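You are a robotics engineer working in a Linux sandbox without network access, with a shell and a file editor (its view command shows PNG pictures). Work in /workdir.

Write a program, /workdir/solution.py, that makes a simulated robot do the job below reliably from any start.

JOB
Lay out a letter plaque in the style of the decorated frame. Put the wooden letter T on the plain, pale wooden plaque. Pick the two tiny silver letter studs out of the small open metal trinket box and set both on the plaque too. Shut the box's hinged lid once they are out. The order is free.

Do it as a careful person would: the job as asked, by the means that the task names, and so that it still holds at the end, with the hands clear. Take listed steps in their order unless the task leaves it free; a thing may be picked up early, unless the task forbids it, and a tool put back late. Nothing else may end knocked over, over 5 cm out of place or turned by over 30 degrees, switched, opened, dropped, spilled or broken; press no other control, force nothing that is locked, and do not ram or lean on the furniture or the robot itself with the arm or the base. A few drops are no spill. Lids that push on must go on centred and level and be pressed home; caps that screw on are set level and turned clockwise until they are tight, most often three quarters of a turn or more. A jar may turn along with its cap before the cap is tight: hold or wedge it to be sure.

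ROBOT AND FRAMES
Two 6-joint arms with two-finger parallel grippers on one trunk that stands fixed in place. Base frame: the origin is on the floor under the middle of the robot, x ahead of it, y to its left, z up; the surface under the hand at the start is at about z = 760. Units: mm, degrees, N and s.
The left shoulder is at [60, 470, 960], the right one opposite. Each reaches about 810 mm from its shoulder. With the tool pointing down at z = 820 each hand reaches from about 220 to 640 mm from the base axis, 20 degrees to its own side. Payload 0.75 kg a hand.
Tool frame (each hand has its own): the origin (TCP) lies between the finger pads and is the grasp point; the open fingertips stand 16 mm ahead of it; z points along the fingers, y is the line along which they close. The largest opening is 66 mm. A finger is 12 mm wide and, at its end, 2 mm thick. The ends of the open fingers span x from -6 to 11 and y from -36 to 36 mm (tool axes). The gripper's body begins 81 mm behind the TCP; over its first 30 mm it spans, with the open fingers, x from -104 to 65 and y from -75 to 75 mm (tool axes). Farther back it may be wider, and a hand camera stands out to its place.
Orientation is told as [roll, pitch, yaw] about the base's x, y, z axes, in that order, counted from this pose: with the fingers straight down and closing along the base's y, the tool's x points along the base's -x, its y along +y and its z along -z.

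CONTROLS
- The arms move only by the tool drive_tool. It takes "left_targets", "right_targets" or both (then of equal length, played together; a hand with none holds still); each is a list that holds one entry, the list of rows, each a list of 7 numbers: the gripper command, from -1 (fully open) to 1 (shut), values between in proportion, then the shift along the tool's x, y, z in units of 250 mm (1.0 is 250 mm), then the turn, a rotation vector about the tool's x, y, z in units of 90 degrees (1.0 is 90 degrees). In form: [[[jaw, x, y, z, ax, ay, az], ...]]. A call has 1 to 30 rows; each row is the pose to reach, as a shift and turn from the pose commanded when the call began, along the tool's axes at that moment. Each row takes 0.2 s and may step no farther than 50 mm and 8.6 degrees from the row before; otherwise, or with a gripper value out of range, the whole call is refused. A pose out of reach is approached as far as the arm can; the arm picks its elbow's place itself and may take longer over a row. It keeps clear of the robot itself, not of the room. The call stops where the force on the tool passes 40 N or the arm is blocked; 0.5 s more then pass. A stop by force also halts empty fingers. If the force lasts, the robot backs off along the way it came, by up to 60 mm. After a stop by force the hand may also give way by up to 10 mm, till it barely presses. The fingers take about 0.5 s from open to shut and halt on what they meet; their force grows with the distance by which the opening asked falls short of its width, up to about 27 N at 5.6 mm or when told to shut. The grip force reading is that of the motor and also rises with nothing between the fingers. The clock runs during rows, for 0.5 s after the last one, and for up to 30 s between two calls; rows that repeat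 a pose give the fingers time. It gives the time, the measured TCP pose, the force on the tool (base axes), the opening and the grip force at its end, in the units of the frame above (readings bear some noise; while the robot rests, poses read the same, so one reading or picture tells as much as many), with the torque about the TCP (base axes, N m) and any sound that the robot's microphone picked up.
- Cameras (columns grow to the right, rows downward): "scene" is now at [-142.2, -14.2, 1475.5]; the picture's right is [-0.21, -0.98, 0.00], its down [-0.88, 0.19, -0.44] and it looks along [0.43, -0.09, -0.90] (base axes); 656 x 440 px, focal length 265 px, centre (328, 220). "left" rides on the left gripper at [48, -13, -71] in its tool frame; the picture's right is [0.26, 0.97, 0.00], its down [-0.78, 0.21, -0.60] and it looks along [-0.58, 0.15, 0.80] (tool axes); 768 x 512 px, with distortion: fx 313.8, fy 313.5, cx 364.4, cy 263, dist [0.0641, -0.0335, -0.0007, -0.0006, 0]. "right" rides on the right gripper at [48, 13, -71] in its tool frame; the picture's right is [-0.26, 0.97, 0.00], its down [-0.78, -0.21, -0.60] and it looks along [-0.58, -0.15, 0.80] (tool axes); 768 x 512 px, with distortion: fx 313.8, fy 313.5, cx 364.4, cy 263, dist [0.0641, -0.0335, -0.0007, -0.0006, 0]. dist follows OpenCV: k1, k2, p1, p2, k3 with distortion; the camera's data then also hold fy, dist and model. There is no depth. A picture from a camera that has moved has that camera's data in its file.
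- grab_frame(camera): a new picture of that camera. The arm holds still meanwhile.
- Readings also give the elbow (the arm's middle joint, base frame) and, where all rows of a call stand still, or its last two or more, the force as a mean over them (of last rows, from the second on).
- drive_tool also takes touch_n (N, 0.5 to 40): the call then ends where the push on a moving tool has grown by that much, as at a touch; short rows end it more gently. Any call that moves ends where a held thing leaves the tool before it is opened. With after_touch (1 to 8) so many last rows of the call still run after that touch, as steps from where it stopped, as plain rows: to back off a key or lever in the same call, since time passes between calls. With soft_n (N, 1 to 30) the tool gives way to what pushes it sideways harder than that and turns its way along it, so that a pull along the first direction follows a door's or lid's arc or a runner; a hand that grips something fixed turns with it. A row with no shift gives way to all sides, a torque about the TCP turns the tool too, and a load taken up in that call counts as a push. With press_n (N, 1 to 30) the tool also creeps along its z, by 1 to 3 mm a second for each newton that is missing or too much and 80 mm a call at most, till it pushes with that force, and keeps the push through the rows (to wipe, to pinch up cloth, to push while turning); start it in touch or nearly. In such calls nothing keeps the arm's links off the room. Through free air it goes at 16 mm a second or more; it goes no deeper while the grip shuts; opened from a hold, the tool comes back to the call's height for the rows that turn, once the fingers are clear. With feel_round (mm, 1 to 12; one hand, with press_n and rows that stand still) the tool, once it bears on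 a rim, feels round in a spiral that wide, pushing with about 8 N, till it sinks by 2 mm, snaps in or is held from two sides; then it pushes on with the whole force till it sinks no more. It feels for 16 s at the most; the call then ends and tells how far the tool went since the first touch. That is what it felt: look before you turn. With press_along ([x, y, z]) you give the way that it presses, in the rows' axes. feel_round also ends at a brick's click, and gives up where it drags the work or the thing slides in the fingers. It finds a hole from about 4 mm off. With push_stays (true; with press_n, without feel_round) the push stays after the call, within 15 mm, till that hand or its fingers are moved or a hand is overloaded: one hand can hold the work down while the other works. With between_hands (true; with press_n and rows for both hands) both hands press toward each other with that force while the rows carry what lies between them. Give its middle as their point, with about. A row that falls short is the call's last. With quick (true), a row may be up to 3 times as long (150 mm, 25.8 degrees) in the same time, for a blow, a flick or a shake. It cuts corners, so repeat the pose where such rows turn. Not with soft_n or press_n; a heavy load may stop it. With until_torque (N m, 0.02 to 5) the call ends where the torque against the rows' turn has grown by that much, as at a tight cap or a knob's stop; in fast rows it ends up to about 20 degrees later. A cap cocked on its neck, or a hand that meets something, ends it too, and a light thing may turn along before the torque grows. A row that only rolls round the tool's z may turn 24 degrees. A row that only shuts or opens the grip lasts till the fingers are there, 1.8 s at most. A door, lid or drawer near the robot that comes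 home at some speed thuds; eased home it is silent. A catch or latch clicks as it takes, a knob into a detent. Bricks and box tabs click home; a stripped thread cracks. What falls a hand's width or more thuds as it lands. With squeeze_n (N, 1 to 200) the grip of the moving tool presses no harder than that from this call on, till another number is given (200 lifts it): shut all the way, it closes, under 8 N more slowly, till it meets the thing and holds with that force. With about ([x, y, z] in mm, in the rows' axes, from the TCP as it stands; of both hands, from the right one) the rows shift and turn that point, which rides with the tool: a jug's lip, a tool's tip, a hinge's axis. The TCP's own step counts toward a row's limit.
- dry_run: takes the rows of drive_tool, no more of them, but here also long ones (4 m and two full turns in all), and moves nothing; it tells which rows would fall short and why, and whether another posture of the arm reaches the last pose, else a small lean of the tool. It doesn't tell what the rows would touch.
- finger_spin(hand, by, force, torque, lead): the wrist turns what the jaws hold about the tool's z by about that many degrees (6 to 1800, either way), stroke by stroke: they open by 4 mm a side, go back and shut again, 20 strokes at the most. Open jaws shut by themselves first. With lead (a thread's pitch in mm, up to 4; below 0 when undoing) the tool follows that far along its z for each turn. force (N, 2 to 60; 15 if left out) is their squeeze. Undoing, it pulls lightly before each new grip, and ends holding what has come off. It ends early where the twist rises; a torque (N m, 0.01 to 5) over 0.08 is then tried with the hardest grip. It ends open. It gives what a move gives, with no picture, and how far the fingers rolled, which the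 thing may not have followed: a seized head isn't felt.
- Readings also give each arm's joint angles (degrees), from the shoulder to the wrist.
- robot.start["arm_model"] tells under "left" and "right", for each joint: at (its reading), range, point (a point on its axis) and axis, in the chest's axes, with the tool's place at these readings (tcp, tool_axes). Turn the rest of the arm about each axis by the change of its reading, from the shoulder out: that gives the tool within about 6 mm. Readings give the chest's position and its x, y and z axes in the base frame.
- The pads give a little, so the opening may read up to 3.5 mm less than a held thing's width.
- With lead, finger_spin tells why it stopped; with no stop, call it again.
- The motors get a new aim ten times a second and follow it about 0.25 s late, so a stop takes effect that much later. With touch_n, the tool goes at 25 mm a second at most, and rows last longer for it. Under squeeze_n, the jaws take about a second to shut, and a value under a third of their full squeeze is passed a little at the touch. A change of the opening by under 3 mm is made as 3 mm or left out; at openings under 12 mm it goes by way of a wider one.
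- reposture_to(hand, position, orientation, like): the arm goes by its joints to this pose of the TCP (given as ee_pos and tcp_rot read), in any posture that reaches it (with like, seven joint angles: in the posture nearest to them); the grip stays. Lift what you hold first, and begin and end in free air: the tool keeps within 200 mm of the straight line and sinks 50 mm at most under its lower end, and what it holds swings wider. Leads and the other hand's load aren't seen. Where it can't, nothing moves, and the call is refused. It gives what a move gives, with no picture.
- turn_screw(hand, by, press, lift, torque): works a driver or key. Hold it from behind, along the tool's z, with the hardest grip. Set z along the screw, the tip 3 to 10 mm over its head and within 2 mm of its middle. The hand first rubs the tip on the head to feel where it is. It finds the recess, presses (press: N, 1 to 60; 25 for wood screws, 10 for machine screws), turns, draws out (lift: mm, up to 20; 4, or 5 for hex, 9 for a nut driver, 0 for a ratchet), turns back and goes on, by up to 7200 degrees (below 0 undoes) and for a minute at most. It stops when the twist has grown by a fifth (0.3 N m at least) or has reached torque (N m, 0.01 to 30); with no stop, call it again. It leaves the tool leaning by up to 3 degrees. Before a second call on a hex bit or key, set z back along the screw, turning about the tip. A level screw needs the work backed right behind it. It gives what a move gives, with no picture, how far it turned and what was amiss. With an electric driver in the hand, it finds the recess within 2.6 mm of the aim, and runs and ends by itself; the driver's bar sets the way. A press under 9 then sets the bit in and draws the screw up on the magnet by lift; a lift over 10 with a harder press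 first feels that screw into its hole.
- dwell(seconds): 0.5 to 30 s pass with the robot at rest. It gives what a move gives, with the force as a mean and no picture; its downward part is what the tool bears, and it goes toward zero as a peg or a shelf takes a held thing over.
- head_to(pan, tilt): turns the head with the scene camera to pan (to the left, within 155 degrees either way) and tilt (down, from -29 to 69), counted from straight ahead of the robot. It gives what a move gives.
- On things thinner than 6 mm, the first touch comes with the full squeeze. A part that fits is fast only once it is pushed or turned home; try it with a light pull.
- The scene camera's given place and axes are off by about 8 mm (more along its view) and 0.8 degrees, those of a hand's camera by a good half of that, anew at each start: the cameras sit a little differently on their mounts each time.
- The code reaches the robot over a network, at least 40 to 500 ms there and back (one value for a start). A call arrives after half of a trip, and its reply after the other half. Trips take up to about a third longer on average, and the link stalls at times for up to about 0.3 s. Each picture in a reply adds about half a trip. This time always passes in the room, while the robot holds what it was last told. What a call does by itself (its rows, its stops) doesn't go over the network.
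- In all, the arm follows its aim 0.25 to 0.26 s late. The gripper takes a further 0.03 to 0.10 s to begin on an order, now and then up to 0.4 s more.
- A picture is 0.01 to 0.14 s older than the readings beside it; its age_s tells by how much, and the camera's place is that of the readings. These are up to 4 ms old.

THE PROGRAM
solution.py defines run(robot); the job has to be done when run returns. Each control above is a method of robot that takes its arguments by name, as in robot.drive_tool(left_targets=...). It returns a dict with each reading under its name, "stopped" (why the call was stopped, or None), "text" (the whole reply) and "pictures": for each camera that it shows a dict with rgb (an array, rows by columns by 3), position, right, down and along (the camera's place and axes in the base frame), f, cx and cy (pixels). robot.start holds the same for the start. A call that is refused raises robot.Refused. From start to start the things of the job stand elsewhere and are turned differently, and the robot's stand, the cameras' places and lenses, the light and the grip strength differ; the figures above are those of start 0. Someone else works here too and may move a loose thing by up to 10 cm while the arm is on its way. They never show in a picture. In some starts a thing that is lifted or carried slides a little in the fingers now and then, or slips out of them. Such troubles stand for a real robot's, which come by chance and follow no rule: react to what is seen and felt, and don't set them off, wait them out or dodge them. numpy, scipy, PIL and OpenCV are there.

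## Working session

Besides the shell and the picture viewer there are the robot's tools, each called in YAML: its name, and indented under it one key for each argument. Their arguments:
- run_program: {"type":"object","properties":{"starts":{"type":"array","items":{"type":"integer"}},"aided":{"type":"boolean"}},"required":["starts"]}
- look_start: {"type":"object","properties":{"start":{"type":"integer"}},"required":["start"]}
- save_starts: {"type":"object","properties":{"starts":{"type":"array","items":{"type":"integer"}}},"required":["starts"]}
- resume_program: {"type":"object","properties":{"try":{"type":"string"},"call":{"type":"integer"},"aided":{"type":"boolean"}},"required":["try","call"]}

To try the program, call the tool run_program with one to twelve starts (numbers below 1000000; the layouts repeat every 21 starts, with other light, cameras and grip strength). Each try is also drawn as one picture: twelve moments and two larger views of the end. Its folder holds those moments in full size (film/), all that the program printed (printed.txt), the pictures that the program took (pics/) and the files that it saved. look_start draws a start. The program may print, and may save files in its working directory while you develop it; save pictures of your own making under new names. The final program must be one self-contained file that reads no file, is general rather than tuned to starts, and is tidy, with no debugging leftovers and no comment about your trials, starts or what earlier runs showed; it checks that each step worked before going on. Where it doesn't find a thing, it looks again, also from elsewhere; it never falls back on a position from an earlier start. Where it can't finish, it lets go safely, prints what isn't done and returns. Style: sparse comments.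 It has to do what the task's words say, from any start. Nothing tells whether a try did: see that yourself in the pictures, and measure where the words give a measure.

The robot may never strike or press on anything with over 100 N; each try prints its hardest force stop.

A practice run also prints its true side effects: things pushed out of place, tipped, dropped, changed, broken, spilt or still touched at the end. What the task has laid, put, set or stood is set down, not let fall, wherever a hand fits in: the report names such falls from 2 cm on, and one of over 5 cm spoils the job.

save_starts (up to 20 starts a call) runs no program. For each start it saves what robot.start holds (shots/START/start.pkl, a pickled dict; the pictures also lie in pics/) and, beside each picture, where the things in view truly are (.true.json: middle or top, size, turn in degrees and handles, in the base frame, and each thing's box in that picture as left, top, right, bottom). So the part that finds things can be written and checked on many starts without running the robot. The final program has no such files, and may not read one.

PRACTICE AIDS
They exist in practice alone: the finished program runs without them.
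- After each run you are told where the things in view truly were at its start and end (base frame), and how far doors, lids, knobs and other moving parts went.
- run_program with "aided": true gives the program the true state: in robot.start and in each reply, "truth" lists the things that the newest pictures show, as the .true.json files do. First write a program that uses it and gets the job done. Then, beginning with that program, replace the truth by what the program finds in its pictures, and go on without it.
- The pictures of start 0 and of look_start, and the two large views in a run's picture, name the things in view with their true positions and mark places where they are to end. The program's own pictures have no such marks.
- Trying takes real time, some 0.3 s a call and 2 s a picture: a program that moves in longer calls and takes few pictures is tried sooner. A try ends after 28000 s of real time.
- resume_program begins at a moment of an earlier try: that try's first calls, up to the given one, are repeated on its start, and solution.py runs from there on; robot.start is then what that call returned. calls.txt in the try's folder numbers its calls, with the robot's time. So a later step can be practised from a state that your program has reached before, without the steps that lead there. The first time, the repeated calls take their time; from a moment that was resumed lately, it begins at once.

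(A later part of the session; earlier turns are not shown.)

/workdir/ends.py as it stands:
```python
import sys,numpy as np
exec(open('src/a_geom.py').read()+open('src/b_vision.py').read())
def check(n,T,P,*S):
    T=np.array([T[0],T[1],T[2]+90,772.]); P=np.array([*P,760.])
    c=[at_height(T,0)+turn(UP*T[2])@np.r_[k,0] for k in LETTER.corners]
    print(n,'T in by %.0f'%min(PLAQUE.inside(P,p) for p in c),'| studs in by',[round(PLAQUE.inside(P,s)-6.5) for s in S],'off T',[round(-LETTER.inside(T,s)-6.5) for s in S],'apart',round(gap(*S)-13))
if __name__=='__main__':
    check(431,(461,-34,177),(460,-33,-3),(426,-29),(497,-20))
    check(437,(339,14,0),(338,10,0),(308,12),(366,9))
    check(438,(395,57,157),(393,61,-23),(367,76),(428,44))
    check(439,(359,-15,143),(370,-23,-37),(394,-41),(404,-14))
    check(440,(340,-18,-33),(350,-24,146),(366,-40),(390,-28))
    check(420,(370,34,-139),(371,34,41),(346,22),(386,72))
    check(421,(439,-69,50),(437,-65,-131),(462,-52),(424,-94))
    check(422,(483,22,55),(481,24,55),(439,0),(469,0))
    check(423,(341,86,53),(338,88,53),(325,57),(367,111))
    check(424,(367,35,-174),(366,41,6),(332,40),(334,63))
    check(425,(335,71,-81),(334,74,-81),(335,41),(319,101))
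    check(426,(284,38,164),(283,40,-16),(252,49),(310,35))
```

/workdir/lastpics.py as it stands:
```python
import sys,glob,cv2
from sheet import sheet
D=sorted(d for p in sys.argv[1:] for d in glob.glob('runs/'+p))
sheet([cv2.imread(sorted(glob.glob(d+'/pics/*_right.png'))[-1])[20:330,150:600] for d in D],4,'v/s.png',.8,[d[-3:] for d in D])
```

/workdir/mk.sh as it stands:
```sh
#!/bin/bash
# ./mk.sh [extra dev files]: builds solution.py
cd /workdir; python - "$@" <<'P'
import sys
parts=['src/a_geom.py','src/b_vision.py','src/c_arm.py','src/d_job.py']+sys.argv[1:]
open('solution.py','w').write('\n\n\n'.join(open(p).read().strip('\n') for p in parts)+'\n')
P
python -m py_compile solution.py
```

run_program:
  starts: [645,640,630,631,632,633,634,635,636,637,638]

```text
start 645: the program ran to its end; ended at 290 s after 156 calls; force stops 0; side effects: none; picture: runs/029_start645/film.png
truly, at the start (base frame, mm): wooden letter T middle [378.0, 199.0, 764.0], turned -63.0 degrees; wooden plaque middle [294.0, -77.0, 766.0], turned 116.0 degrees; letter stud middle [386.0, -186.0, 771.0], turned -90.0 degrees; letter stud middle [378.0, -211.0, 771.0], turned -90.0 degrees; trinket box lid middle [409.0, -155.0, 816.0], turned to 105.0 degrees (shut 0.0, open 105.0); hole press lever middle [516.0, -460.0, 895.0], turned to -0.0 degrees (shut 0.0, open 30.0); chipboard scrap middle [482.0, -379.0, 761.0], turned -20.0 degrees; trinket box middle [390.0, -200.0, 770.0], turned -90.0 degrees; chipboard scrap middle [490.0, -251.0, 761.0], turned -65.0 degrees; hole press pin middle [565.0, -460.0, 830.0], slid to -0.0 (shut 0.0, open 22.0); self-adhesive rose middle [570.0, -330.0, 766.0], turned -16.0 degrees; waxed backing card middle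 [580.0, -307.0, 760.0], turned -98.0 degrees; hole press middle [553.0, -460.0, 810.0], turned -90.0 degrees; self-adhesive rose middle [590.0, -285.0, 766.0], turned -53.0 degrees; chipboard scrap middle [681.0, -364.0, 761.0], turned -130.0 degrees; pencil box lid middle [727.0, -248.0, 806.0], turned to -0.0 degrees (shut 0.0, open 100.0)
truly, at the end (base frame, mm): wooden letter T middle [295.0, -78.0, 776.0], turned -155.0 degrees; wooden plaque middle [294.0, -76.0, 766.0], turned 115.0 degrees; letter stud middle [268.0, -83.0, 774.0], turned -135.0 degrees; letter stud middle [314.0, -64.0, 774.0], turned -107.0 degrees; trinket box lid middle [398.0, -200.0, 783.0], turned to -0.0 degrees (shut 0.0, open 105.0); hole press lever middle [516.0, -460.0, 895.0], turned to -0.0 degrees (shut 0.0, open 30.0); rubber stamp middle [500.0, 390.0, 774.0], turned -90.0 degrees; chipboard scrap middle [482.0, -379.0, 761.0], turned -20.0 degrees; hole press pin middle [565.0, -460.0, 830.0], slid to -0.0 (shut 0.0, open 22.0); trinket box middle [398.0, -200.0, 770.0], turned -90.0 degrees; rubber stamp middle [555.0, 390.0, 774.0], turned -85.0 degrees; hole press middle [553.0, -460.0, 810.0], turned -90.0 degrees; chipboard scrap middle [490.0, -251.0, 761.0], turned -65.0 degrees; ink pad middle [540.0, 280.0, 768.0], turned -90.0 degrees; self-adhesive rose middle [570.0, -330.0, 766.0], turned -16.0 degrees; sanding block middle [510.0, 650.0, 775.0], turned 0.0 degrees
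truly, parts that move: trinket box lid turns from 0 (shut) to 105 (open) degrees: 105 at the start, -0 to 105 on the way, -0 at the end; hole press lever turns from 0 (shut) to 30 (open) degrees: -0 at the start, -0 to -0 on the way, -0 at the end; hole press pin slides from 0 (shut) to 22 (open) mm: -0 at the start, -0 to -0 on the way, -0 at the end; pencil box lid turns from 0 (shut) to 100 (open) degrees: -0 at the start, -0 to -0 on the way, -0 at the end; left desk drawer slides from 0 (shut) to 320 (open) mm: 0 at the start, 0 to 0 on the way, 0 at the end; middle desk drawer slides from 0 (shut) to 320 (open) mm: 0 at the start, 0 to 0 on the way, 0 at the end; embosser crank turns from 0 (shut) to 720 (open) degrees: 0 at the start, 0 to 0 on the way, 0 at the end
Done.

start 640: the program ran to its end; ended at 267 s after 155 calls; force stops 0; side effects: none; picture: runs/029_start640/film.png
truly, at the start (base frame, mm): wooden letter T middle [369.0, 159.0, 764.0], turned -75.0 degrees; wooden plaque middle [326.0, 40.0, 766.0], turned 32.0 degrees; letter stud middle [386.0, -86.0, 771.0], turned -90.0 degrees; letter stud middle [378.0, -111.0, 771.0], turned -90.0 degrees; trinket box lid middle [409.0, -55.0, 816.0], turned to 105.0 degrees (shut 0.0, open 105.0); trinket box middle [390.0, -100.0, 770.0], turned -90.0 degrees; hole press lever middle [516.0, -360.0, 895.0], turned to -0.0 degrees (shut 0.0, open 30.0); chipboard scrap middle [490.0, -151.0, 761.0], turned -65.0 degrees; chipboard scrap middle [482.0, -280.0, 761.0], turned -20.0 degrees; self-adhesive rose middle [570.0, -230.0, 766.0], turned -16.0 degrees; hole press pin middle [565.0, -360.0, 830.0], slid to -0.0 (shut 0.0, open 22.0); waxed backing card middle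 [580.0, -208.0, 760.0], turned -98.0 degrees; self-adhesive rose middle [590.0, -185.0, 766.0], turned -53.0 degrees; hole press middle [552.0, -360.0, 810.0], turned -90.0 degrees; chipboard scrap middle [551.0, 289.0, 761.0], turned -105.0 degrees; chipboard scrap middle [681.0, -264.0, 761.0], turned -130.0 degrees
truly, at the end (base frame, mm): wooden letter T middle [328.0, 38.0, 776.0], turned -148.0 degrees; wooden plaque middle [327.0, 39.0, 766.0], turned 32.0 degrees; letter stud middle [348.0, 60.0, 774.0], turned -134.0 degrees; letter stud middle [299.0, 28.0, 774.0], turned -70.0 degrees; trinket box lid middle [391.0, -101.0, 783.0], turned to -0.0 degrees (shut 0.0, open 105.0); hole press lever middle [516.0, -360.0, 895.0], turned to -0.0 degrees (shut 0.0, open 30.0); embosser crank middle [493.0, -640.0, 872.0], turned to 0.0 degrees (shut 0.0, open 720.0); rubber stamp middle [500.0, 490.0, 774.0], turned -90.0 degrees; hole press pin middle [565.0, -360.0, 830.0], slid to -0.0 (shut 0.0, open 22.0); ink pad middle [540.0, 380.0, 768.0], turned -90.0 degrees; chipboard scrap middle [482.0, -280.0, 761.0], turned -20.0 degrees; rubber stamp middle [555.0, 490.0, 774.0], turned -85.0 degrees; hole press middle [552.0, -360.0, 810.0], turned -90.0 degrees; right desk drawer middle [381.0, -500.0, 653.0], slid to 0.0 (shut 0.0, open 320.0); chipboard scrap middle [551.0, 289.0, 761.0], turned -105.0 degrees; embosser bed middle [575.0, -578.0, 798.0], slid to 0.0 (shut 0.0, open 120.0)
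truly, parts that move: trinket box lid turns from 0 (shut) to 105 (open) degrees: 105 at the start, -0 to 105 on the way, -0 at the end; hole press lever turns from 0 (shut) to 30 (open) degrees: -0 at the start, -0 to -0 on the way, -0 at the end; hole press pin slides from 0 (shut) to 22 (open) mm: -0 at the start, -0 to -0 on the way, -0 at the end; embosser crank turns from 0 (shut) to 720 (open) degrees: 0 at the start, 0 to 0 on the way, 0 at the end; embosser bed slides from 0 (shut) to 120 (open) mm: 0 at the start, 0 to 0 on the way, 0 at the end; embosser roller turns from 0 (shut) to 360 (open) degrees: -0 at the start, -0 to -0 on the way, -0 at the end; left desk drawer slides from 0 (shut) to 320 (open) mm: 0 at the start, 0 to 0 on the way, 0 at the end; roller yoke slides from 0 (shut) to 3 (open) mm: -0 at the start, -0 to -0 on the way, -0 at the end
Done.

start 630: the program ran to its end; ended at 298 s after 164 calls; force stops 0; side effects: none; picture: runs/029_start630/film.png
truly, at the start (base frame, mm): wooden letter T middle [307.0, 171.0, 764.0], turned -89.0 degrees; wooden plaque middle [370.0, 35.0, 766.0], turned 41.0 degrees; letter stud middle [386.0, -86.0, 771.0], turned -90.0 degrees; letter stud middle [378.0, -111.0, 771.0], turned -90.0 degrees; trinket box lid middle [409.0, -55.0, 816.0], turned to 105.0 degrees (shut 0.0, open 105.0); hole press lever middle [516.0, -360.0, 895.0], turned to -0.0 degrees (shut 0.0, open 30.0); trinket box middle [390.0, -100.0, 770.0], turned -90.0 degrees; chipboard scrap middle [490.0, -151.0, 761.0], turned -65.0 degrees; chipboard scrap middle [482.0, -279.0, 761.0], turned -20.0 degrees; self-adhesive rose middle [570.0, -230.0, 766.0], turned -16.0 degrees; waxed backing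 card middle [580.0, -207.0, 760.0], turned -98.0 degrees; self-adhesive rose middle [590.0, -185.0, 766.0], turned -53.0 degrees; hole press middle [553.0, -360.0, 810.0], turned -90.0 degrees; chipboard scrap middle [681.0, -264.0, 761.0], turned -130.0 degrees; pencil box lid middle [727.0, -148.0, 806.0], turned to -0.0 degrees (shut 0.0, open 100.0); sequin pot lid middle [643.0, 2.0, 778.0], turned -90.0 degrees
truly, at the end (base frame, mm): wooden letter T middle [369.0, 36.0, 776.0], turned -139.0 degrees; wooden plaque middle [370.0, 36.0, 766.0], turned 41.0 degrees; letter stud middle [340.0, 18.0, 774.0], turned -103.0 degrees; letter stud middle [386.0, 67.0, 774.0], turned -106.0 degrees; trinket box lid middle [392.0, -98.0, 783.0], turned to -0.0 degrees (shut 0.0, open 105.0); hole press lever middle [516.0, -360.0, 895.0], turned to -0.0 degrees (shut 0.0, open 30.0); embosser crank middle [493.0, -640.0, 872.0], turned to 0.0 degrees (shut 0.0, open 720.0); rubber stamp middle [500.0, 490.0, 774.0], turned -90.0 degrees; ink pad middle [540.0, 380.0, 768.0], turned -90.0 degrees; hole press pin middle [565.0, -360.0, 830.0], slid to -0.0 (shut 0.0, open 22.0); chipboard scrap middle [482.0, -279.0, 761.0], turned -20.0 degrees; rubber stamp middle [555.0, 490.0, 774.0], turned -85.0 degrees; hole press middle [553.0, -360.0, 810.0], turned -90.0 degrees; chipboard scrap middle [551.0, 289.0, 761.0], turned -105.0 degrees; embosser bed middle [575.0, -578.0, 798.0], slid to 0.0 (shut 0.0, open 120.0); right desk drawer middle [381.0, -500.0, 653.0], slid to 0.0 (shut 0.0, open 320.0)
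truly, parts that move: trinket box lid turns from 0 (shut) to 105 (open) degrees: 105 at the start, -0 to 105 on the way, -0 at the end; hole press lever turns from 0 (shut) to 30 (open) degrees: -0 at the start, -0 to -0 on the way, -0 at the end; pencil box lid turns from 0 (shut) to 100 (open) degrees: -0 at the start, -0 to -0 on the way, -0 at the end; embosser crank turns from 0 (shut) to 720 (open) degrees: 0 at the start, 0 to 0 on the way, 0 at the end; embosser bed slides from 0 (shut) to 120 (open) mm: 0 at the start, 0 to 0 on the way, 0 at the end; roller yoke slides from 0 (shut) to 3 (open) mm: -0 at the start, -0 to -0 on the way, -0 at the end; embosser roller turns from 0 (shut) to 360 (open) degrees: -0 at the start, -0 to -0 on the way, -0 at the end; middle desk drawer slides from 0 (shut) to 320 (open) mm: 0 at the start, 0 to 0 on the way, 0 at the end
Done.

start 631: the program ran to its end; ended at 307 s after 165 calls; force stops 0; side effects: none; picture: runs/029_start631/film.png
truly, at the start (base frame, mm): wooden letter T middle [451.0, 223.0, 764.0], turned 140.0 degrees; wooden plaque middle [440.0, -68.0, 766.0], turned -131.0 degrees; letter stud middle [486.0, -186.0, 771.0], turned -90.0 degrees; letter stud middle [478.0, -211.0, 771.0], turned -90.0 degrees; trinket box lid middle [509.0, -155.0, 816.0], turned to 105.0 degrees (shut 0.0, open 105.0); trinket box middle [490.0, -200.0, 770.0], turned -90.0 degrees; hole press lever middle [616.0, -460.0, 895.0], turned to -0.0 degrees (shut 0.0, open 30.0); chipboard scrap middle [582.0, -379.0, 761.0], turned -20.0 degrees; chipboard scrap middle [590.0, -251.0, 761.0], turned -65.0 degrees; hole press pin middle [665.0, -460.0, 830.0], slid to -0.0 (shut 0.0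, open 22.0); self-adhesive rose middle [670.0, -330.0, 766.0], turned -16.0 degrees; waxed backing card middle [680.0, -307.0, 760.0], turned -98.0 degrees; hole press middle [653.0, -460.0, 810.0], turned -90.0 degrees; self-adhesive rose middle [690.0, -285.0, 766.0], turned -53.0 degrees; middle desk drawer middle [481.0, -50.0, 653.0], slid to 0.0 (shut 0.0, open 320.0); right desk drawer middle [481.0, -600.0, 653.0], slid to 0.0 (shut 0.0, open 320.0)
truly, at the end (base frame, mm): wooden letter T middle [441.0, -71.0, 776.0], turned 49.0 degrees; wooden plaque middle [439.0, -67.0, 766.0], turned -131.0 degrees; letter stud middle [427.0, -94.0, 774.0], turned -124.0 degrees; letter stud middle [465.0, -54.0, 774.0], turned -87.0 degrees; trinket box lid middle [498.0, -202.0, 783.0], turned to -0.0 degrees (shut 0.0, open 105.0); hole press lever middle [616.0, -460.0, 895.0], turned to -0.0 degrees (shut 0.0, open 30.0); chipboard scrap middle [582.0, -379.0, 761.0], turned -20.0 degrees; trinket box middle [498.0, -202.0, 770.0], turned -88.0 degrees; rubber stamp middle [600.0, 390.0, 774.0], turned -90.0 degrees; left desk drawer middle [481.0, 500.0, 653.0], slid to 0.0 (shut 0.0, open 320.0); hole press pin middle [665.0, -460.0, 830.0], slid to -0.0 (shut 0.0, open 22.0); chipboard scrap middle [590.0, -251.0, 761.0], turned -65.0 degrees; rubber stamp middle [655.0, 390.0, 774.0], turned -85.0 degrees; ink pad middle [640.0, 280.0, 768.0], turned -90.0 degrees
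truly, parts that move: trinket box lid turns from 0 (shut) to 105 (open) degrees: 105 at the start, -0 to 105 on the way, -0 at the end; hole press lever turns from 0 (shut) to 30 (open) degrees: -0 at the start, -0 to -0 on the way, -0 at the end; hole press pin slides from 0 (shut) to 22 (open) mm: -0 at the start, -0 to -0 on the way, -0 at the end; middle desk drawer slides from 0 (shut) to 320 (open) mm: 0 at the start, 0 to 0 on the way, 0 at the end; right desk drawer slides from 0 (shut) to 320 (open) mm: 0 at the start, 0 to 0 on the way, 0 at the end; left desk drawer slides from 0 (shut) to 320 (open) mm: 0 at the start, 0 to 0 on the way, 0 at the end
Done.

start 632: the program ran to its end; ended at 284 s after 156 calls; force stops 0; side effects: none; picture: runs/029_start632/film.png
truly, at the start (base frame, mm): wooden letter T middle [451.0, 180.0, 764.0], turned 6.0 degrees; wooden plaque middle [481.0, 24.0, 766.0], turned 55.0 degrees; letter stud middle [486.0, -186.0, 771.0], turned -90.0 degrees; letter stud middle [478.0, -211.0, 771.0], turned -90.0 degrees; trinket box lid middle [509.0, -155.0, 816.0], turned to 105.0 degrees (shut 0.0, open 105.0); trinket box middle [490.0, -200.0, 770.0], turned -90.0 degrees; hole press lever middle [616.0, -460.0, 895.0], turned to -0.0 degrees (shut 0.0, open 30.0); chipboard scrap middle [582.0, -379.0, 761.0], turned -20.0 degrees; chipboard scrap middle [590.0, -251.0, 761.0], turned -65.0 degrees; hole press pin middle [665.0, -460.0, 830.0], slid to -0.0 (shut 0.0, open 22.0); self-adhesive rose middle [670.0, -330.0, 766.0], turned -16.0 degrees; waxed backing card middle [680.0, -307.0, 760.0], turned -98.0 degrees; hole press middle [653.0, -460.0, 810.0], turned -90.0 degrees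; self-adhesive rose middle [690.0, -285.0, 766.0], turned -53.0 degrees; middle desk drawer middle [481.0, -50.0, 653.0], slid to 0.0 (shut 0.0, open 320.0); chipboard scrap middle [651.0, 189.0, 761.0], turned -105.0 degrees
truly, at the end (base frame, mm): wooden letter T middle [484.0, 25.0, 776.0], turned 55.0 degrees; wooden plaque middle [484.0, 28.0, 766.0], turned 55.0 degrees; letter stud middle [472.0, 1.0, 774.0], turned -119.0 degrees; letter stud middle [444.0, 6.0, 774.0], turned -79.0 degrees; trinket box lid middle [498.0, -201.0, 783.0], turned to -0.0 degrees (shut 0.0, open 105.0); hole press lever middle [616.0, -460.0, 895.0], turned to -0.0 degrees (shut 0.0, open 30.0); chipboard scrap middle [582.0, -379.0, 761.0], turned -20.0 degrees; rubber stamp middle [600.0, 390.0, 774.0], turned -90.0 degrees; hole press pin middle [665.0, -460.0, 830.0], slid to -0.0 (shut 0.0, open 22.0); left desk drawer middle [481.0, 500.0, 653.0], slid to 0.0 (shut 0.0, open 320.0); chipboard scrap middle [590.0, -251.0, 761.0], turned -65.0 degrees; ink pad middle [640.0, 280.0, 768.0], turned -90.0 degrees; rubber stamp middle [655.0, 390.0, 774.0], turned -85.0 degrees; hole press middle [653.0, -460.0, 810.0], turned -90.0 degrees; right desk drawer middle [481.0, -600.0, 653.0], slid to 0.0 (shut 0.0, open 320.0)
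truly, parts that move: trinket box lid turns from 0 (shut) to 105 (open) degrees: 105 at the start, -0 to 105 on the way, -0 at the end; hole press lever turns from 0 (shut) to 30 (open) degrees: -0 at the start, -0 to -0 on the way, -0 at the end; hole press pin slides from 0 (shut) to 22 (open) mm: -0 at the start, -0 to -0 on the way, -0 at the end; middle desk drawer slides from 0 (shut) to 320 (open) mm: 0 at the start, 0 to 0 on the way, 0 at the end; left desk drawer slides from 0 (shut) to 320 (open) mm: 0 at the start, 0 to 0 on the way, 0 at the end; right desk drawer slides from 0 (shut) to 320 (open) mm: 0 at the start, 0 to 0 on the way, 0 at the end
Done.

start 633: the program ran to its end; ended at 309 s after 156 calls; force stops 0; side effects: none; picture: runs/029_start633/film.png
truly, at the start (base frame, mm): wooden letter T middle [359.0, 224.0, 764.0], turned 130.0 degrees; wooden plaque middle [339.0, 87.0, 766.0], turned 53.0 degrees; letter stud middle [436.0, -36.0, 771.0], turned -90.0 degrees; letter stud middle [428.0, -61.0, 771.0], turned -90.0 degrees; trinket box lid middle [459.0, -5.0, 816.0], turned to 105.0 degrees (shut 0.0, open 105.0); trinket box middle [440.0, -50.0, 770.0], turned -90.0 degrees; hole press lever middle [566.0, -310.0, 895.0], turned to -0.0 degrees (shut 0.0, open 30.0); chipboard scrap middle [540.0, -101.0, 761.0], turned -65.0 degrees; chipboard scrap middle [532.0, -230.0, 761.0], turned -20.0 degrees; middle desk drawer middle [431.0, 100.0, 653.0], slid to 0.0 (shut 0.0, open 320.0); hole press pin middle [615.0, -310.0, 830.0], slid to -0.0 (shut 0.0, open 22.0); self-adhesive rose middle [620.0, -180.0, 766.0], turned -16.0 degrees; pink craft mat middle [658.0, 100.0, 761.0], turned -103.0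 degrees; waxed backing card middle [630.0, -158.0, 760.0], turned -98.0 degrees; self-adhesive rose middle [640.0, -135.0, 766.0], turned -53.0 degrees; chipboard scrap middle [601.0, 339.0, 761.0], turned -105.0 degrees
truly, at the end (base frame, mm): wooden letter T middle [338.0, 88.0, 776.0], turned 53.0 degrees; wooden plaque middle [338.0, 88.0, 766.0], turned 53.0 degrees; letter stud middle [318.0, 58.0, 774.0], turned -108.0 degrees; letter stud middle [359.0, 118.0, 774.0], turned -73.0 degrees; trinket box lid middle [443.0, -51.0, 783.0], turned to -0.0 degrees (shut 0.0, open 105.0); hole press lever middle [566.0, -310.0, 895.0], turned to -0.0 degrees (shut 0.0, open 30.0); embosser crank middle [543.0, -590.0, 872.0], turned to 0.0 degrees (shut 0.0, open 720.0); ink pad middle [590.0, 430.0, 768.0], turned -90.0 degrees; rubber stamp middle [550.0, 540.0, 774.0], turned -90.0 degrees; hole press pin middle [615.0, -310.0, 830.0], slid to -0.0 (shut 0.0, open 22.0); right desk drawer middle [431.0, -450.0, 653.0], slid to 0.0 (shut 0.0, open 320.0); roller yoke middle [625.0, -590.0, 842.0], slid to -0.0 (shut 0.0, open 3.0); chipboard scrap middle [532.0, -230.0, 761.0], turned -20.0 degrees; embosser bed middle [625.0, -528.0, 798.0], slid to 0.0 (shut 0.0, open 120.0); chipboard scrap middle [601.0, 339.0, 761.0], turned -105.0 degrees; embosser roller middle [625.0, -590.0, 820.0], turned to -0.0 degrees (shut 0.0, open 360.0)
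truly, parts that move: trinket box lid turns from 0 (shut) to 105 (open) degrees: 105 at the start, -0 to 105 on the way, -0 at the end; hole press lever turns from 0 (shut) to 30 (open) degrees: -0 at the start, -0 to -0 on the way, -0 at the end; middle desk drawer slides from 0 (shut) to 320 (open) mm: 0 at the start, 0 to 0 on the way, 0 at the end; hole press pin slides from 0 (shut) to 22 (open) mm: -0 at the start, -0 to -0 on the way, -0 at the end; embosser crank turns from 0 (shut) to 720 (open) degrees: 0 at the start, 0 to 0 on the way, 0 at the end; right desk drawer slides from 0 (shut) to 320 (open) mm: 0 at the start, 0 to 0 on the way, 0 at the end; roller yoke slides from 0 (shut) to 3 (open) mm: -0 at the start, -0 to -0 on the way, -0 at the end; embosser bed slides from 0 (shut) to 120 (open) mm: 0 at the start, 0 to 0 on the way, 0 at the end
Done.

start 634: the program ran to its end; ended at 319 s after 159 calls; force stops 1, the hardest at 40 N; side effects: none; picture: runs/029_start634/film.png
truly, at the start (base frame, mm): wooden letter T middle [441.0, 177.0, 764.0], turned -155.0 degrees; wooden plaque middle [368.0, 41.0, 766.0], turned 6.0 degrees; letter stud middle [386.0, -86.0, 771.0], turned -90.0 degrees; letter stud middle [378.0, -111.0, 771.0], turned -90.0 degrees; trinket box lid middle [409.0, -55.0, 816.0], turned to 105.0 degrees (shut 0.0, open 105.0); trinket box middle [390.0, -100.0, 770.0], turned -90.0 degrees; pink craft mat middle [608.0, 50.0, 761.0], turned -103.0 degrees; chipboard scrap middle [551.0, 289.0, 761.0], turned -105.0 degrees; hole press lever middle [516.0, -360.0, 895.0], turned to -0.0 degrees (shut 0.0, open 30.0); sequin pot lid middle [643.0, 2.0, 778.0], turned -90.0 degrees;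 chipboard scrap middle [490.0, -151.0, 761.0], turned -65.0 degrees; chipboard scrap middle [616.0, 303.0, 761.0], turned -40.0 degrees; ink pad middle [540.0, 380.0, 768.0], turned -90.0 degrees; steel ruler middle [672.0, -3.0, 763.0], turned -103.0 degrees; decorated letter frame middle [722.0, 47.0, 830.0], turned -84.0 degrees; chipboard scrap middle [482.0, -280.0, 761.0], turned -20.0 degrees
truly, at the end (base frame, mm): wooden letter T middle [370.0, 43.0, 776.0], turned -175.0 degrees; wooden plaque middle [369.0, 43.0, 766.0], turned 5.0 degrees; letter stud middle [332.0, 46.0, 774.0], turned -107.0 degrees; letter stud middle [327.0, 14.0, 774.0], turned -134.0 degrees; trinket box lid middle [399.0, -102.0, 783.0], turned to -0.0 degrees (shut 0.0, open 105.0); hole press lever middle [516.0, -360.0, 895.0], turned to -0.0 degrees (shut 0.0, open 30.0); rubber stamp middle [500.0, 490.0, 774.0], turned -90.0 degrees; embosser crank middle [493.0, -640.0, 872.0], turned to 0.0 degrees (shut 0.0, open 720.0); hole press pin middle [565.0, -360.0, 830.0], slid to -0.0 (shut 0.0, open 22.0); ink pad middle [540.0, 380.0, 768.0], turned -90.0 degrees; chipboard scrap middle [482.0, -280.0, 761.0], turned -20.0 degrees; rubber stamp middle [555.0, 490.0, 774.0], turned -85.0 degrees; hole press middle [552.0, -360.0, 810.0], turned -90.0 degrees; chipboard scrap middle [551.0, 289.0, 761.0], turned -105.0 degrees; embosser bed middle [575.0, -578.0, 798.0], slid to 0.0 (shut 0.0, open 120.0); right desk drawer middle [381.0, -500.0, 653.0], slid to 0.0 (shut 0.0, open 320.0)
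truly, parts that move: trinket box lid turns from 0 (shut) to 105 (open) degrees: 105 at the start, -0 to 105 on the way, -0 at the end; hole press lever turns from 0 (shut) to 30 (open) degrees: -0 at the start, -0 to -0 on the way, -0 at the end; hole press pin slides from 0 (shut) to 22 (open) mm: -0 at the start, -0 to -0 on the way, -0 at the end; embosser crank turns from 0 (shut) to 720 (open) degrees: 0 at the start, 0 to 0 on the way, 0 at the end; right desk drawer slides from 0 (shut) to 320 (open) mm: 0 at the start, 0 to 0 on the way, 0 at the end; embosser bed slides from 0 (shut) to 120 (open) mm: 0 at the start, 0 to 0 on the way, 0 at the end; roller yoke slides from 0 (shut) to 3 (open) mm: -0 at the start, -0 to -0 on the way, -0 at the end
Done.

start 635: the program ran to its end; ended at 290 s after 155 calls; force stops 0; side effects: none; picture: runs/029_start635/film.png
truly, at the start (base frame, mm): wooden letter T middle [397.0, 215.0, 764.0], turned -160.0 degrees; wooden plaque middle [337.0, 73.0, 766.0], turned -82.0 degrees; letter stud middle [386.0, -136.0, 771.0], turned -90.0 degrees; letter stud middle [378.0, -161.0, 771.0], turned -90.0 degrees; trinket box lid middle [409.0, -105.0, 816.0], turned to 105.0 degrees (shut 0.0, open 105.0); hole press lever middle [516.0, -410.0, 895.0], turned to -0.0 degrees (shut 0.0, open 30.0); chipboard scrap middle [482.0, -330.0, 761.0], turned -20.0 degrees; chipboard scrap middle [490.0, -201.0, 761.0], turned -65.0 degrees; trinket box middle [390.0, -150.0, 770.0], turned -90.0 degrees; hole press pin middle [565.0, -410.0, 830.0], slid to -0.0 (shut 0.0, open 22.0); self-adhesive rose middle [570.0, -280.0, 766.0], turned -16.0 degrees; chipboard scrap middle [551.0, 239.0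, 761.0], turned -105.0 degrees; waxed backing card middle [580.0, -258.0, 760.0], turned -98.0 degrees; self-adhesive rose middle [590.0, -235.0, 766.0], turned -53.0 degrees; hole press middle [552.0, -410.0, 810.0], turned -90.0 degrees; ink pad middle [540.0, 330.0, 768.0], turned -90.0 degrees
truly, at the end (base frame, mm): wooden letter T middle [336.0, 74.0, 776.0], turned -81.0 degrees; wooden plaque middle [337.0, 74.0, 766.0], turned -82.0 degrees; letter stud middle [338.0, 40.0, 774.0], turned -103.0 degrees; letter stud middle [332.0, 104.0, 774.0], turned -35.0 degrees; trinket box lid middle [398.0, -152.0, 783.0], turned to -0.0 degrees (shut 0.0, open 105.0); hole press lever middle [516.0, -410.0, 895.0], turned to -0.0 degrees (shut 0.0, open 30.0); hole press pin middle [565.0, -410.0, 830.0], slid to -0.0 (shut 0.0, open 22.0); rubber stamp middle [500.0, 440.0, 774.0], turned -90.0 degrees; chipboard scrap middle [482.0, -330.0, 761.0], turned -20.0 degrees; hole press middle [552.0, -410.0, 810.0], turned -90.0 degrees; embosser crank middle [493.0, -690.0, 872.0], turned to 0.0 degrees (shut 0.0, open 720.0); ink pad middle [540.0, 330.0, 768.0], turned -90.0 degrees; rubber stamp middle [555.0, 440.0, 774.0], turned -85.0 degrees; trinket box middle [398.0, -152.0, 770.0], turned -90.0 degrees; self-adhesive rose middle [570.0, -280.0, 766.0], turned -16.0 degrees; embosser bed middle [575.0, -628.0, 798.0], slid to 0.0 (shut 0.0, open 120.0)
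truly, parts that move: trinket box lid turns from 0 (shut) to 105 (open) degrees: 105 at the start, -0 to 105 on the way, -0 at the end; hole press lever turns from 0 (shut) to 30 (open) degrees: -0 at the start, -0 to -0 on the way, -0 at the end; hole press pin slides from 0 (shut) to 22 (open) mm: -0 at the start, -0 to -0 on the way, -0 at the end; embosser crank turns from 0 (shut) to 720 (open) degrees: 0 at the start, 0 to 0 on the way, 0 at the end; left desk drawer slides from 0 (shut) to 320 (open) mm: 0 at the start, 0 to 0 on the way, 0 at the end; pencil box lid turns from 0 (shut) to 100 (open) degrees: -0 at the start, -0 to -0 on the way, -0 at the end; embosser bed slides from 0 (shut) to 120 (open) mm: 0 at the start, 0 to 0 on the way, 0 at the end
Done.

start 636: the program ran to its end; ended at 274 s after 156 calls; force stops 0; side effects: none; picture: runs/029_start636/film.png
truly, at the start (base frame, mm): wooden letter T middle [382.0, 195.0, 764.0], turned -145.0 degrees; wooden plaque middle [288.0, 37.0, 766.0], turned -16.0 degrees; letter stud middle [386.0, -86.0, 771.0], turned -90.0 degrees; letter stud middle [378.0, -111.0, 771.0], turned -90.0 degrees; trinket box lid middle [409.0, -55.0, 816.0], turned to 105.0 degrees (shut 0.0, open 105.0); trinket box middle [390.0, -100.0, 770.0], turned -90.0 degrees; hole press lever middle [516.0, -360.0, 895.0], turned to -0.0 degrees (shut 0.0, open 30.0); chipboard scrap middle [490.0, -151.0, 761.0], turned -65.0 degrees; pink craft mat middle [608.0, 50.0, 761.0], turned -103.0 degrees; chipboard scrap middle [482.0, -280.0, 761.0], turned -20.0 degrees; chipboard scrap middle [551.0, 289.0, 761.0], turned -105.0 degrees; sequin pot lid middle [643.0, 2.0, 778.0], turned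 -90.0 degrees; self-adhesive rose middle [570.0, -230.0, 766.0], turned -16.0 degrees; hole press pin middle [565.0, -360.0, 830.0], slid to -0.0 (shut 0.0, open 22.0); waxed backing card middle [580.0, -208.0, 760.0], turned -98.0 degrees; self-adhesive rose middle [590.0, -185.0, 766.0], turned -53.0 degrees
truly, at the end (base frame, mm): wooden letter T middle [283.0, 41.0, 776.0], turned 164.0 degrees; wooden plaque middle [281.0, 40.0, 766.0], turned -16.0 degrees; letter stud middle [250.0, 52.0, 774.0], turned -94.0 degrees; letter stud middle [313.0, 29.0, 774.0], turned -71.0 degrees; trinket box lid middle [394.0, -100.0, 783.0], turned to -0.0 degrees (shut 0.0, open 105.0); hole press lever middle [516.0, -360.0, 895.0], turned to -0.0 degrees (shut 0.0, open 30.0); embosser crank middle [493.0, -640.0, 872.0], turned to 0.0 degrees (shut 0.0, open 720.0); rubber stamp middle [500.0, 490.0, 774.0], turned -90.0 degrees; hole press pin middle [565.0, -360.0, 830.0], slid to -0.0 (shut 0.0, open 22.0); ink pad middle [540.0, 380.0, 768.0], turned -90.0 degrees; chipboard scrap middle [482.0, -280.0, 761.0], turned -20.0 degrees; hole press middle [552.0, -360.0, 810.0], turned -90.0 degrees; rubber stamp middle [555.0, 490.0, 774.0], turned -85.0 degrees; embosser bed middle [575.0, -578.0, 798.0], slid to 0.0 (shut 0.0, open 120.0); right desk drawer middle [381.0, -500.0, 653.0], slid to 0.0 (shut 0.0, open 320.0); roller yoke middle [575.0, -640.0, 842.0], slid to -0.0 (shut 0.0, open 3.0)
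truly, parts that move: trinket box lid turns from 0 (shut) to 105 (open) degrees: 105 at the start, -0 to 105 on the way, -0 at the end; hole press lever turns from 0 (shut) to 30 (open) degrees: -0 at the start, -0 to -0 on the way, -0 at the end; hole press pin slides from 0 (shut) to 22 (open) mm: -0 at the start, -0 to -0 on the way, -0 at the end; embosser crank turns from 0 (shut) to 720 (open) degrees: 0 at the start, 0 to 0 on the way, 0 at the end; embosser bed slides from 0 (shut) to 120 (open) mm: 0 at the start, 0 to 0 on the way, 0 at the end; embosser roller turns from 0 (shut) to 360 (open) degrees: -0 at the start, -0 to -0 on the way, -0 at the end; left desk drawer slides from 0 (shut) to 320 (open) mm: 0 at the start, 0 to 0 on the way, 0 at the end; middle desk drawer slides from 0 (shut) to 320 (open) mm: 0 at the start, 0 to 0 on the way, 0 at the end
Done.

start 637: the program ran to its end; ended at 354 s after 174 calls; force stops 0; side effects: none; picture: runs/029_start637/film.png
truly, at the start (base frame, mm): wooden letter T middle [307.0, 165.0, 764.0], turned 141.0 degrees; wooden plaque middle [384.0, 27.0, 766.0], turned 109.0 degrees; letter stud middle [386.0, -86.0, 771.0], turned -90.0 degrees; letter stud middle [378.0, -111.0, 771.0], turned -90.0 degrees; trinket box lid middle [409.0, -55.0, 816.0], turned to 105.0 degrees (shut 0.0, open 105.0); hole press lever middle [516.0, -360.0, 895.0], turned to -0.0 degrees (shut 0.0, open 30.0); trinket box middle [390.0, -100.0, 770.0], turned -90.0 degrees; chipboard scrap middle [490.0, -151.0, 761.0], turned -65.0 degrees; chipboard scrap middle [482.0, -280.0, 761.0], turned -20.0 degrees; hole press pin middle [565.0, -360.0, 830.0], slid to -0.0 (shut 0.0, open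 22.0); self-adhesive rose middle [570.0, -230.0, 766.0], turned -16.0 degrees; waxed backing card middle [580.0, -208.0, 760.0], turned -98.0 degrees; self-adhesive rose middle [590.0, -185.0, 766.0], turned -53.0 degrees; hole press middle [552.0, -360.0, 810.0], turned -90.0 degrees; pink craft mat middle [608.0, 50.0, 761.0], turned -103.0 degrees; chipboard scrap middle [551.0, 289.0, 761.0], turned -105.0 degrees
truly, at the end (base frame, mm): wooden letter T middle [379.0, 29.0, 776.0], turned 110.0 degrees; wooden plaque middle [382.0, 30.0, 766.0], turned 110.0 degrees; letter stud middle [375.0, 67.0, 774.0], turned -77.0 degrees; letter stud middle [346.0, 61.0, 774.0], turned -40.0 degrees; trinket box lid middle [398.0, -99.0, 783.0], turned to -0.0 degrees (shut 0.0, open 105.0); hole press lever middle [516.0, -360.0, 895.0], turned to -0.0 degrees (shut 0.0, open 30.0); embosser crank middle [493.0, -640.0, 872.0], turned to 0.0 degrees (shut 0.0, open 720.0); rubber stamp middle [500.0, 490.0, 774.0], turned -90.0 degrees; hole press pin middle [565.0, -360.0, 830.0], slid to -0.0 (shut 0.0, open 22.0); ink pad middle [540.0, 380.0, 768.0], turned -90.0 degrees; chipboard scrap middle [482.0, -280.0, 761.0], turned -20.0 degrees; hole press middle [552.0, -360.0, 810.0], turned -90.0 degrees; rubber stamp middle [555.0, 490.0, 774.0], turned -85.0 degrees; right desk drawer middle [381.0, -500.0, 653.0], slid to 0.0 (shut 0.0, open 320.0); embosser bed middle [575.0, -578.0, 798.0], slid to 0.0 (shut 0.0, open 120.0); chipboard scrap middle [551.0, 289.0, 761.0], turned -105.0 degrees
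truly, parts that move: trinket box lid turns from 0 (shut) to 105 (open) degrees: 105 at the start, -0 to 105 on the way, -0 at the end; hole press lever turns from 0 (shut) to 30 (open) degrees: -0 at the start, -0 to -0 on the way, -0 at the end; hole press pin slides from 0 (shut) to 22 (open) mm: -0 at the start, -0 to -0 on the way, -0 at the end; embosser crank turns from 0 (shut) to 720 (open) degrees: 0 at the start, 0 to 0 on the way, 0 at the end; embosser bed slides from 0 (shut) to 120 (open) mm: 0 at the start, 0 to 0 on the way, 0 at the end; embosser roller turns from 0 (shut) to 360 (open) degrees: -0 at the start, -0 to -0 on the way, -0 at the end; roller yoke slides from 0 (shut) to 3 (open) mm: -0 at the start, -0 to -0 on the way, -0 at the end; right desk drawer slides from 0 (shut) to 320 (open) mm: 0 at the start, 0 to 0 on the way, 0 at the end
Done.

start 638: the program ran to its end; ended at 285 s after 157 calls; force stops 0; side effects: none; picture: runs/029_start638/film.png
truly, at the start (base frame, mm): wooden letter T middle [476.0, 221.0, 764.0], turned -82.0 degrees; wooden plaque middle [444.0, 57.0, 766.0], turned -134.0 degrees; letter stud middle [486.0, -86.0, 771.0], turned -90.0 degrees; letter stud middle [478.0, -111.0, 771.0], turned -90.0 degrees; trinket box lid middle [509.0, -55.0, 816.0], turned to 105.0 degrees (shut 0.0, open 105.0); trinket box middle [490.0, -100.0, 770.0], turned -90.0 degrees; chipboard scrap middle [590.0, -151.0, 761.0], turned -65.0 degrees; hole press lever middle [616.0, -360.0, 895.0], turned to -0.0 degrees (shut 0.0, open 30.0); chipboard scrap middle [582.0, -280.0, 761.0], turned -20.0 degrees; middle desk drawer middle [481.0, 50.0, 653.0], slid to 0.0 (shut 0.0, open 320.0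); self-adhesive rose middle [670.0, -230.0, 766.0], turned -16.0 degrees; waxed backing card middle [680.0, -208.0, 760.0], turned -98.0 degrees
truly, at the end (base frame, mm): wooden letter T middle [443.0, 56.0, 776.0], turned -134.0 degrees; wooden plaque middle [441.0, 56.0, 766.0], turned -135.0 degrees; letter stud middle [418.0, 37.0, 774.0], turned -121.0 degrees; letter stud middle [430.0, 13.0, 774.0], turned -80.0 degrees; trinket box lid middle [494.0, -101.0, 783.0], turned to -0.0 degrees (shut 0.0, open 105.0); hole press lever middle [616.0, -360.0, 895.0], turned to -0.0 degrees (shut 0.0, open 30.0); rubber stamp middle [600.0, 490.0, 774.0], turned -90.0 degrees; embosser crank middle [593.0, -640.0, 872.0], turned to 0.0 degrees (shut 0.0, open 720.0); chipboard scrap middle [582.0, -280.0, 761.0], turned -20.0 degrees; hole press pin middle [665.0, -360.0, 830.0], slid to -0.0 (shut 0.0, open 22.0); ink pad middle [640.0, 380.0, 768.0], turned -90.0 degrees; right desk drawer middle [481.0, -500.0, 653.0], slid to 0.0 (shut 0.0, open 320.0); rubber stamp middle [655.0, 490.0, 774.0], turned -85.0 degrees; hole press middle [652.0, -360.0, 810.0], turned -90.0 degrees; trinket box middle [494.0, -101.0, 770.0], turned -89.0 degrees; left desk drawer middle [482.0, 600.0, 653.0], slid to 0.0 (shut 0.0, open 320.0)
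truly, parts that move: trinket box lid turns from 0 (shut) to 105 (open) degrees: 105 at the start, -0 to 105 on the way, -0 at the end; hole press lever turns from 0 (shut) to 30 (open) degrees: -0 at the start, -0 to -0 on the way, -0 at the end; middle desk drawer slides from 0 (shut) to 320 (open) mm: 0 at the start, 0 to 0 on the way, 0 at the end; left desk drawer slides from 0 (shut) to 320 (open) mm: 0 at the start, 0 to 0 on the way, 0 at the end; embosser crank turns from 0 (shut) to 720 (open) degrees: 0 at the start, 0 to 0 on the way, 0 at the end; hole press pin slides from 0 (shut) to 22 (open) mm: -0 at the start, -0 to -0 on the way, -0 at the end; right desk drawer slides from 0 (shut) to 320 (open) mm: 0 at the start, 0 to 0 on the way, 0 at the end
Done.
```

```bash
cd /workdir && python - <<'P'
from ends import check
check(645,(295,-78,-155),(294,-76,115),(268,-83),(314,-64))
check(640,(328,38,-148),(327,39,32),(348,60),(299,28))
check(630,(369,36,-139),(370,36,41),(340,18),(386,67))
check(631,(441,-71,49),(439,-67,-131),(427,-94),(465,-54))
check(632,(484,25,55),(484,28,55),(472,1),(444,6))
check(633,(338,88,53),(338,88,53),(318,58),(359,118))
check(634,(370,43,-175),(369,43,5),(332,46),(327,14))
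check(635,(336,74,-81),(337,74,-82),(338,40),(332,104))
check(636,(283,41,164),(281,40,-16),(250,52),(313,29))
check(637,(379,29,110),(382,30,110),(375,67),(346,61))
check(638,(443,56,-134),(441,56,-135),(418,37),(430,13))
P
ls runs/029_start634; grep -v -E "(drive_tool|grab_frame|head_to)$" runs/029_start634/calls.txt | cut -c1-250; ls runs/029_start634/pics | grep png | tr '\n' ' '; python lastpics.py '029_*'
```

```text
645 T in by 17 | studs in by [9, 13] off T [12, 9] apart 37
640 T in by 6 | studs in by [25, 24] off T [14, 15] apart 46
630 T in by 7 | studs in by [19, 21] off T [19, 19] apart 54
631 T in by 3 | studs in by [25, 25] off T [12, 14] apart 42
632 T in by 6 | studs in by [24, 13] off T [12, 7] apart 15
633 T in by 8 | studs in by [18, 17] off T [18, 16] apart 60
634 T in by 7 | studs in by [17, 9] off T [23, 14] apart 19
635 T in by 6 | studs in by [20, 23] off T [18, 13] apart 51
636 T in by 6 | studs in by [20, 20] off T [17, 12] apart 54
637 T in by 4 | studs in by [16, 12] off T [23, 10] apart 17
638 T in by 6 | studs in by [24, 13] off T [17, 8] apart 14
calls.txt
film
film.png
pics
printed.txt
solution.py
000_left.png 000_right.png 000_scene.png 008_scene.png 010_scene.png 012_scene.png 016_right.png 017_right.png 021_right.png 023_right.png 029_scene.png 033_left.png 034_left.png 038_left.png 040_left.png 043_left.png 048_left.png 050_left.png 069_left.png 087_left.png 094_right.png 096_right.png 101_right.png 103_right.png 118_right.png 131_right.png 133_right.png 138_right.png 140_right.png 154_right.png 166_right.png 169_right.png 171_right.png 188_right.png 190_right.png 
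```

View /workdir/v/s.png

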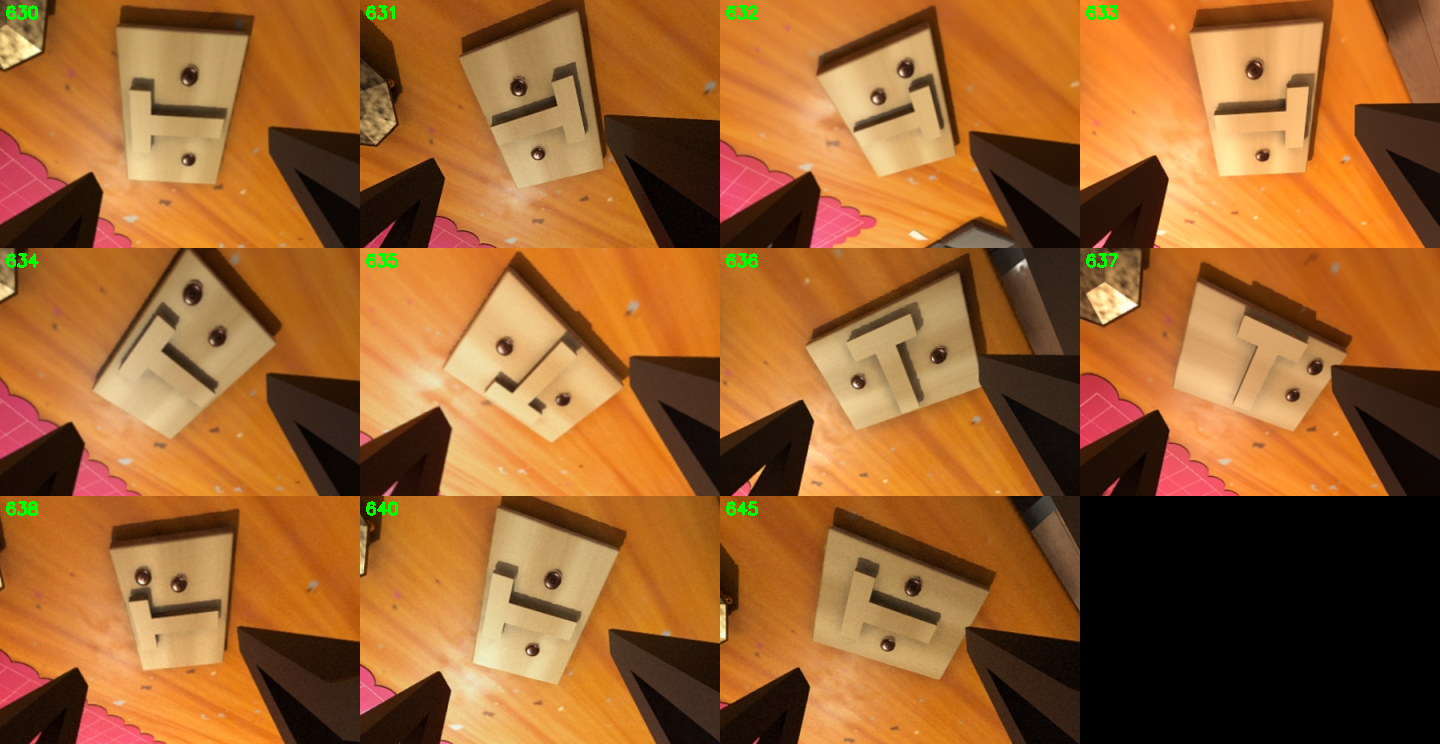

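```bash
cd /workdir
./mk.sh dev/dbg.py && echo built
```

```text
built
```

run_program:
  starts: [634]
  aided: true

```text
start 634: the program ran to its end; ended at 340 s after 166 calls; force stops 0; side effects: none; picture: runs/030_start634/film.png
truly, at the start (base frame, mm): wooden letter T middle [441.0, 177.0, 764.0], turned -155.0 degrees; wooden plaque middle [368.0, 41.0, 766.0], turned 6.0 degrees; letter stud middle [386.0, -86.0, 771.0], turned -90.0 degrees; letter stud middle [378.0, -111.0, 771.0], turned -90.0 degrees; trinket box lid middle [409.0, -55.0, 816.0], turned to 105.0 degrees (shut 0.0, open 105.0); trinket box middle [390.0, -100.0, 770.0], turned -90.0 degrees; pink craft mat middle [608.0, 50.0, 761.0], turned -103.0 degrees; chipboard scrap middle [551.0, 289.0, 761.0], turned -105.0 degrees; hole press lever middle [516.0, -360.0, 895.0], turned to -0.0 degrees (shut 0.0, open 30.0); sequin pot lid middle [643.0, 2.0, 778.0], turned -90.0 degrees; chipboard scrap middle [490.0, -151.0, 761.0], turned -65.0 degrees; chipboard scrap middle [616.0, 303.0, 761.0], turned -40.0 degrees; ink pad middle [540.0, 380.0, 768.0], turned -90.0 degrees; steel ruler middle [672.0, -3.0, 763.0], turned -103.0 degrees; decorated letter frame middle [722.0, 47.0, 830.0], turned -84.0 degrees; chipboard scrap middle [482.0, -280.0, 761.0], turned -20.0 degrees
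truly, at the end (base frame, mm): wooden letter T middle [366.0, 37.0, 776.0], turned -174.0 degrees; wooden plaque middle [365.0, 41.0, 766.0], turned 6.0 degrees; trinket box lid middle [395.0, -101.0, 783.0], turned to -0.0 degrees (shut 0.0, open 105.0); hole press lever middle [516.0, -360.0, 895.0], turned to -0.0 degrees (shut 0.0, open 30.0); rubber stamp middle [500.0, 490.0, 774.0], turned -90.0 degrees; embosser crank middle [493.0, -640.0, 872.0], turned to 0.0 degrees (shut 0.0, open 720.0); hole press pin middle [565.0, -360.0, 830.0], slid to -0.0 (shut 0.0, open 22.0); ink pad middle [540.0, 380.0, 768.0], turned -90.0 degrees; chipboard scrap middle [482.0, -280.0, 761.0], turned -20.0 degrees; hole press middle [552.0, -360.0, 810.0], turned -90.0 degrees; rubber stamp middle [555.0, 490.0, 774.0], turned -85.0 degrees; chipboard scrap middle [551.0, 289.0, 761.0], turned -105.0 degrees; embosser bed middle [575.0, -578.0, 798.0], slid to 0.0 (shut 0.0, open 120.0); right desk drawer middle [381.0, -500.0, 653.0], slid to 0.0 (shut 0.0, open 320.0); embosser roller middle [575.0, -640.0, 820.0], turned to -0.0 degrees (shut 0.0, open 360.0); self-adhesive rose middle [570.0, -230.0, 766.0], turned -16.0 degrees
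truly, parts that move: trinket box lid turns from 0 (shut) to 105 (open) degrees: 105 at the start, -0 to 105 on the way, -0 at the end; hole press lever turns from 0 (shut) to 30 (open) degrees: -0 at the start, -0 to -0 on the way, -0 at the end; hole press pin slides from 0 (shut) to 22 (open) mm: -0 at the start, -0 to -0 on the way, -0 at the end; embosser crank turns from 0 (shut) to 720 (open) degrees: 0 at the start, 0 to 0 on the way, 0 at the end; right desk drawer slides from 0 (shut) to 320 (open) mm: 0 at the start, 0 to 0 on the way, 0 at the end; embosser bed slides from 0 (shut) to 120 (open) mm: 0 at the start, 0 to 0 on the way, 0 at the end; left desk drawer slides from 0 (shut) to 320 (open) mm: 0 at the start, 0 to 0 on the way, 0 at the end; pencil box lid turns from 0 (shut) to 100 (open) degrees: -0 at the start, -0 to -0 on the way, -0 at the end
Setback: the letter T is not where it was
Done.
```

```bash
cd /workdir && ./mk.sh && md5sum solution.py solution_v14.py; grep -n -B4 -A5 STOP runs/030_start634/dbg.txt | cut -c1-260; grep -E " F (3[2-9]|[4-9][0-9]) " runs/030_start634/dbg.txt | cut -c1-130
```

```text
08e58e506c695f57476c9ec8bc0d1f0f  solution.py
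08e58e506c695f57476c9ec8bc0d1f0f  solution_v14.py
 mv r [331.   58.3 778.2] 92 ln 10 err [ 0.2 -2.2 -3.2] rot 0.1 F 33 w 11.8  t 269
```

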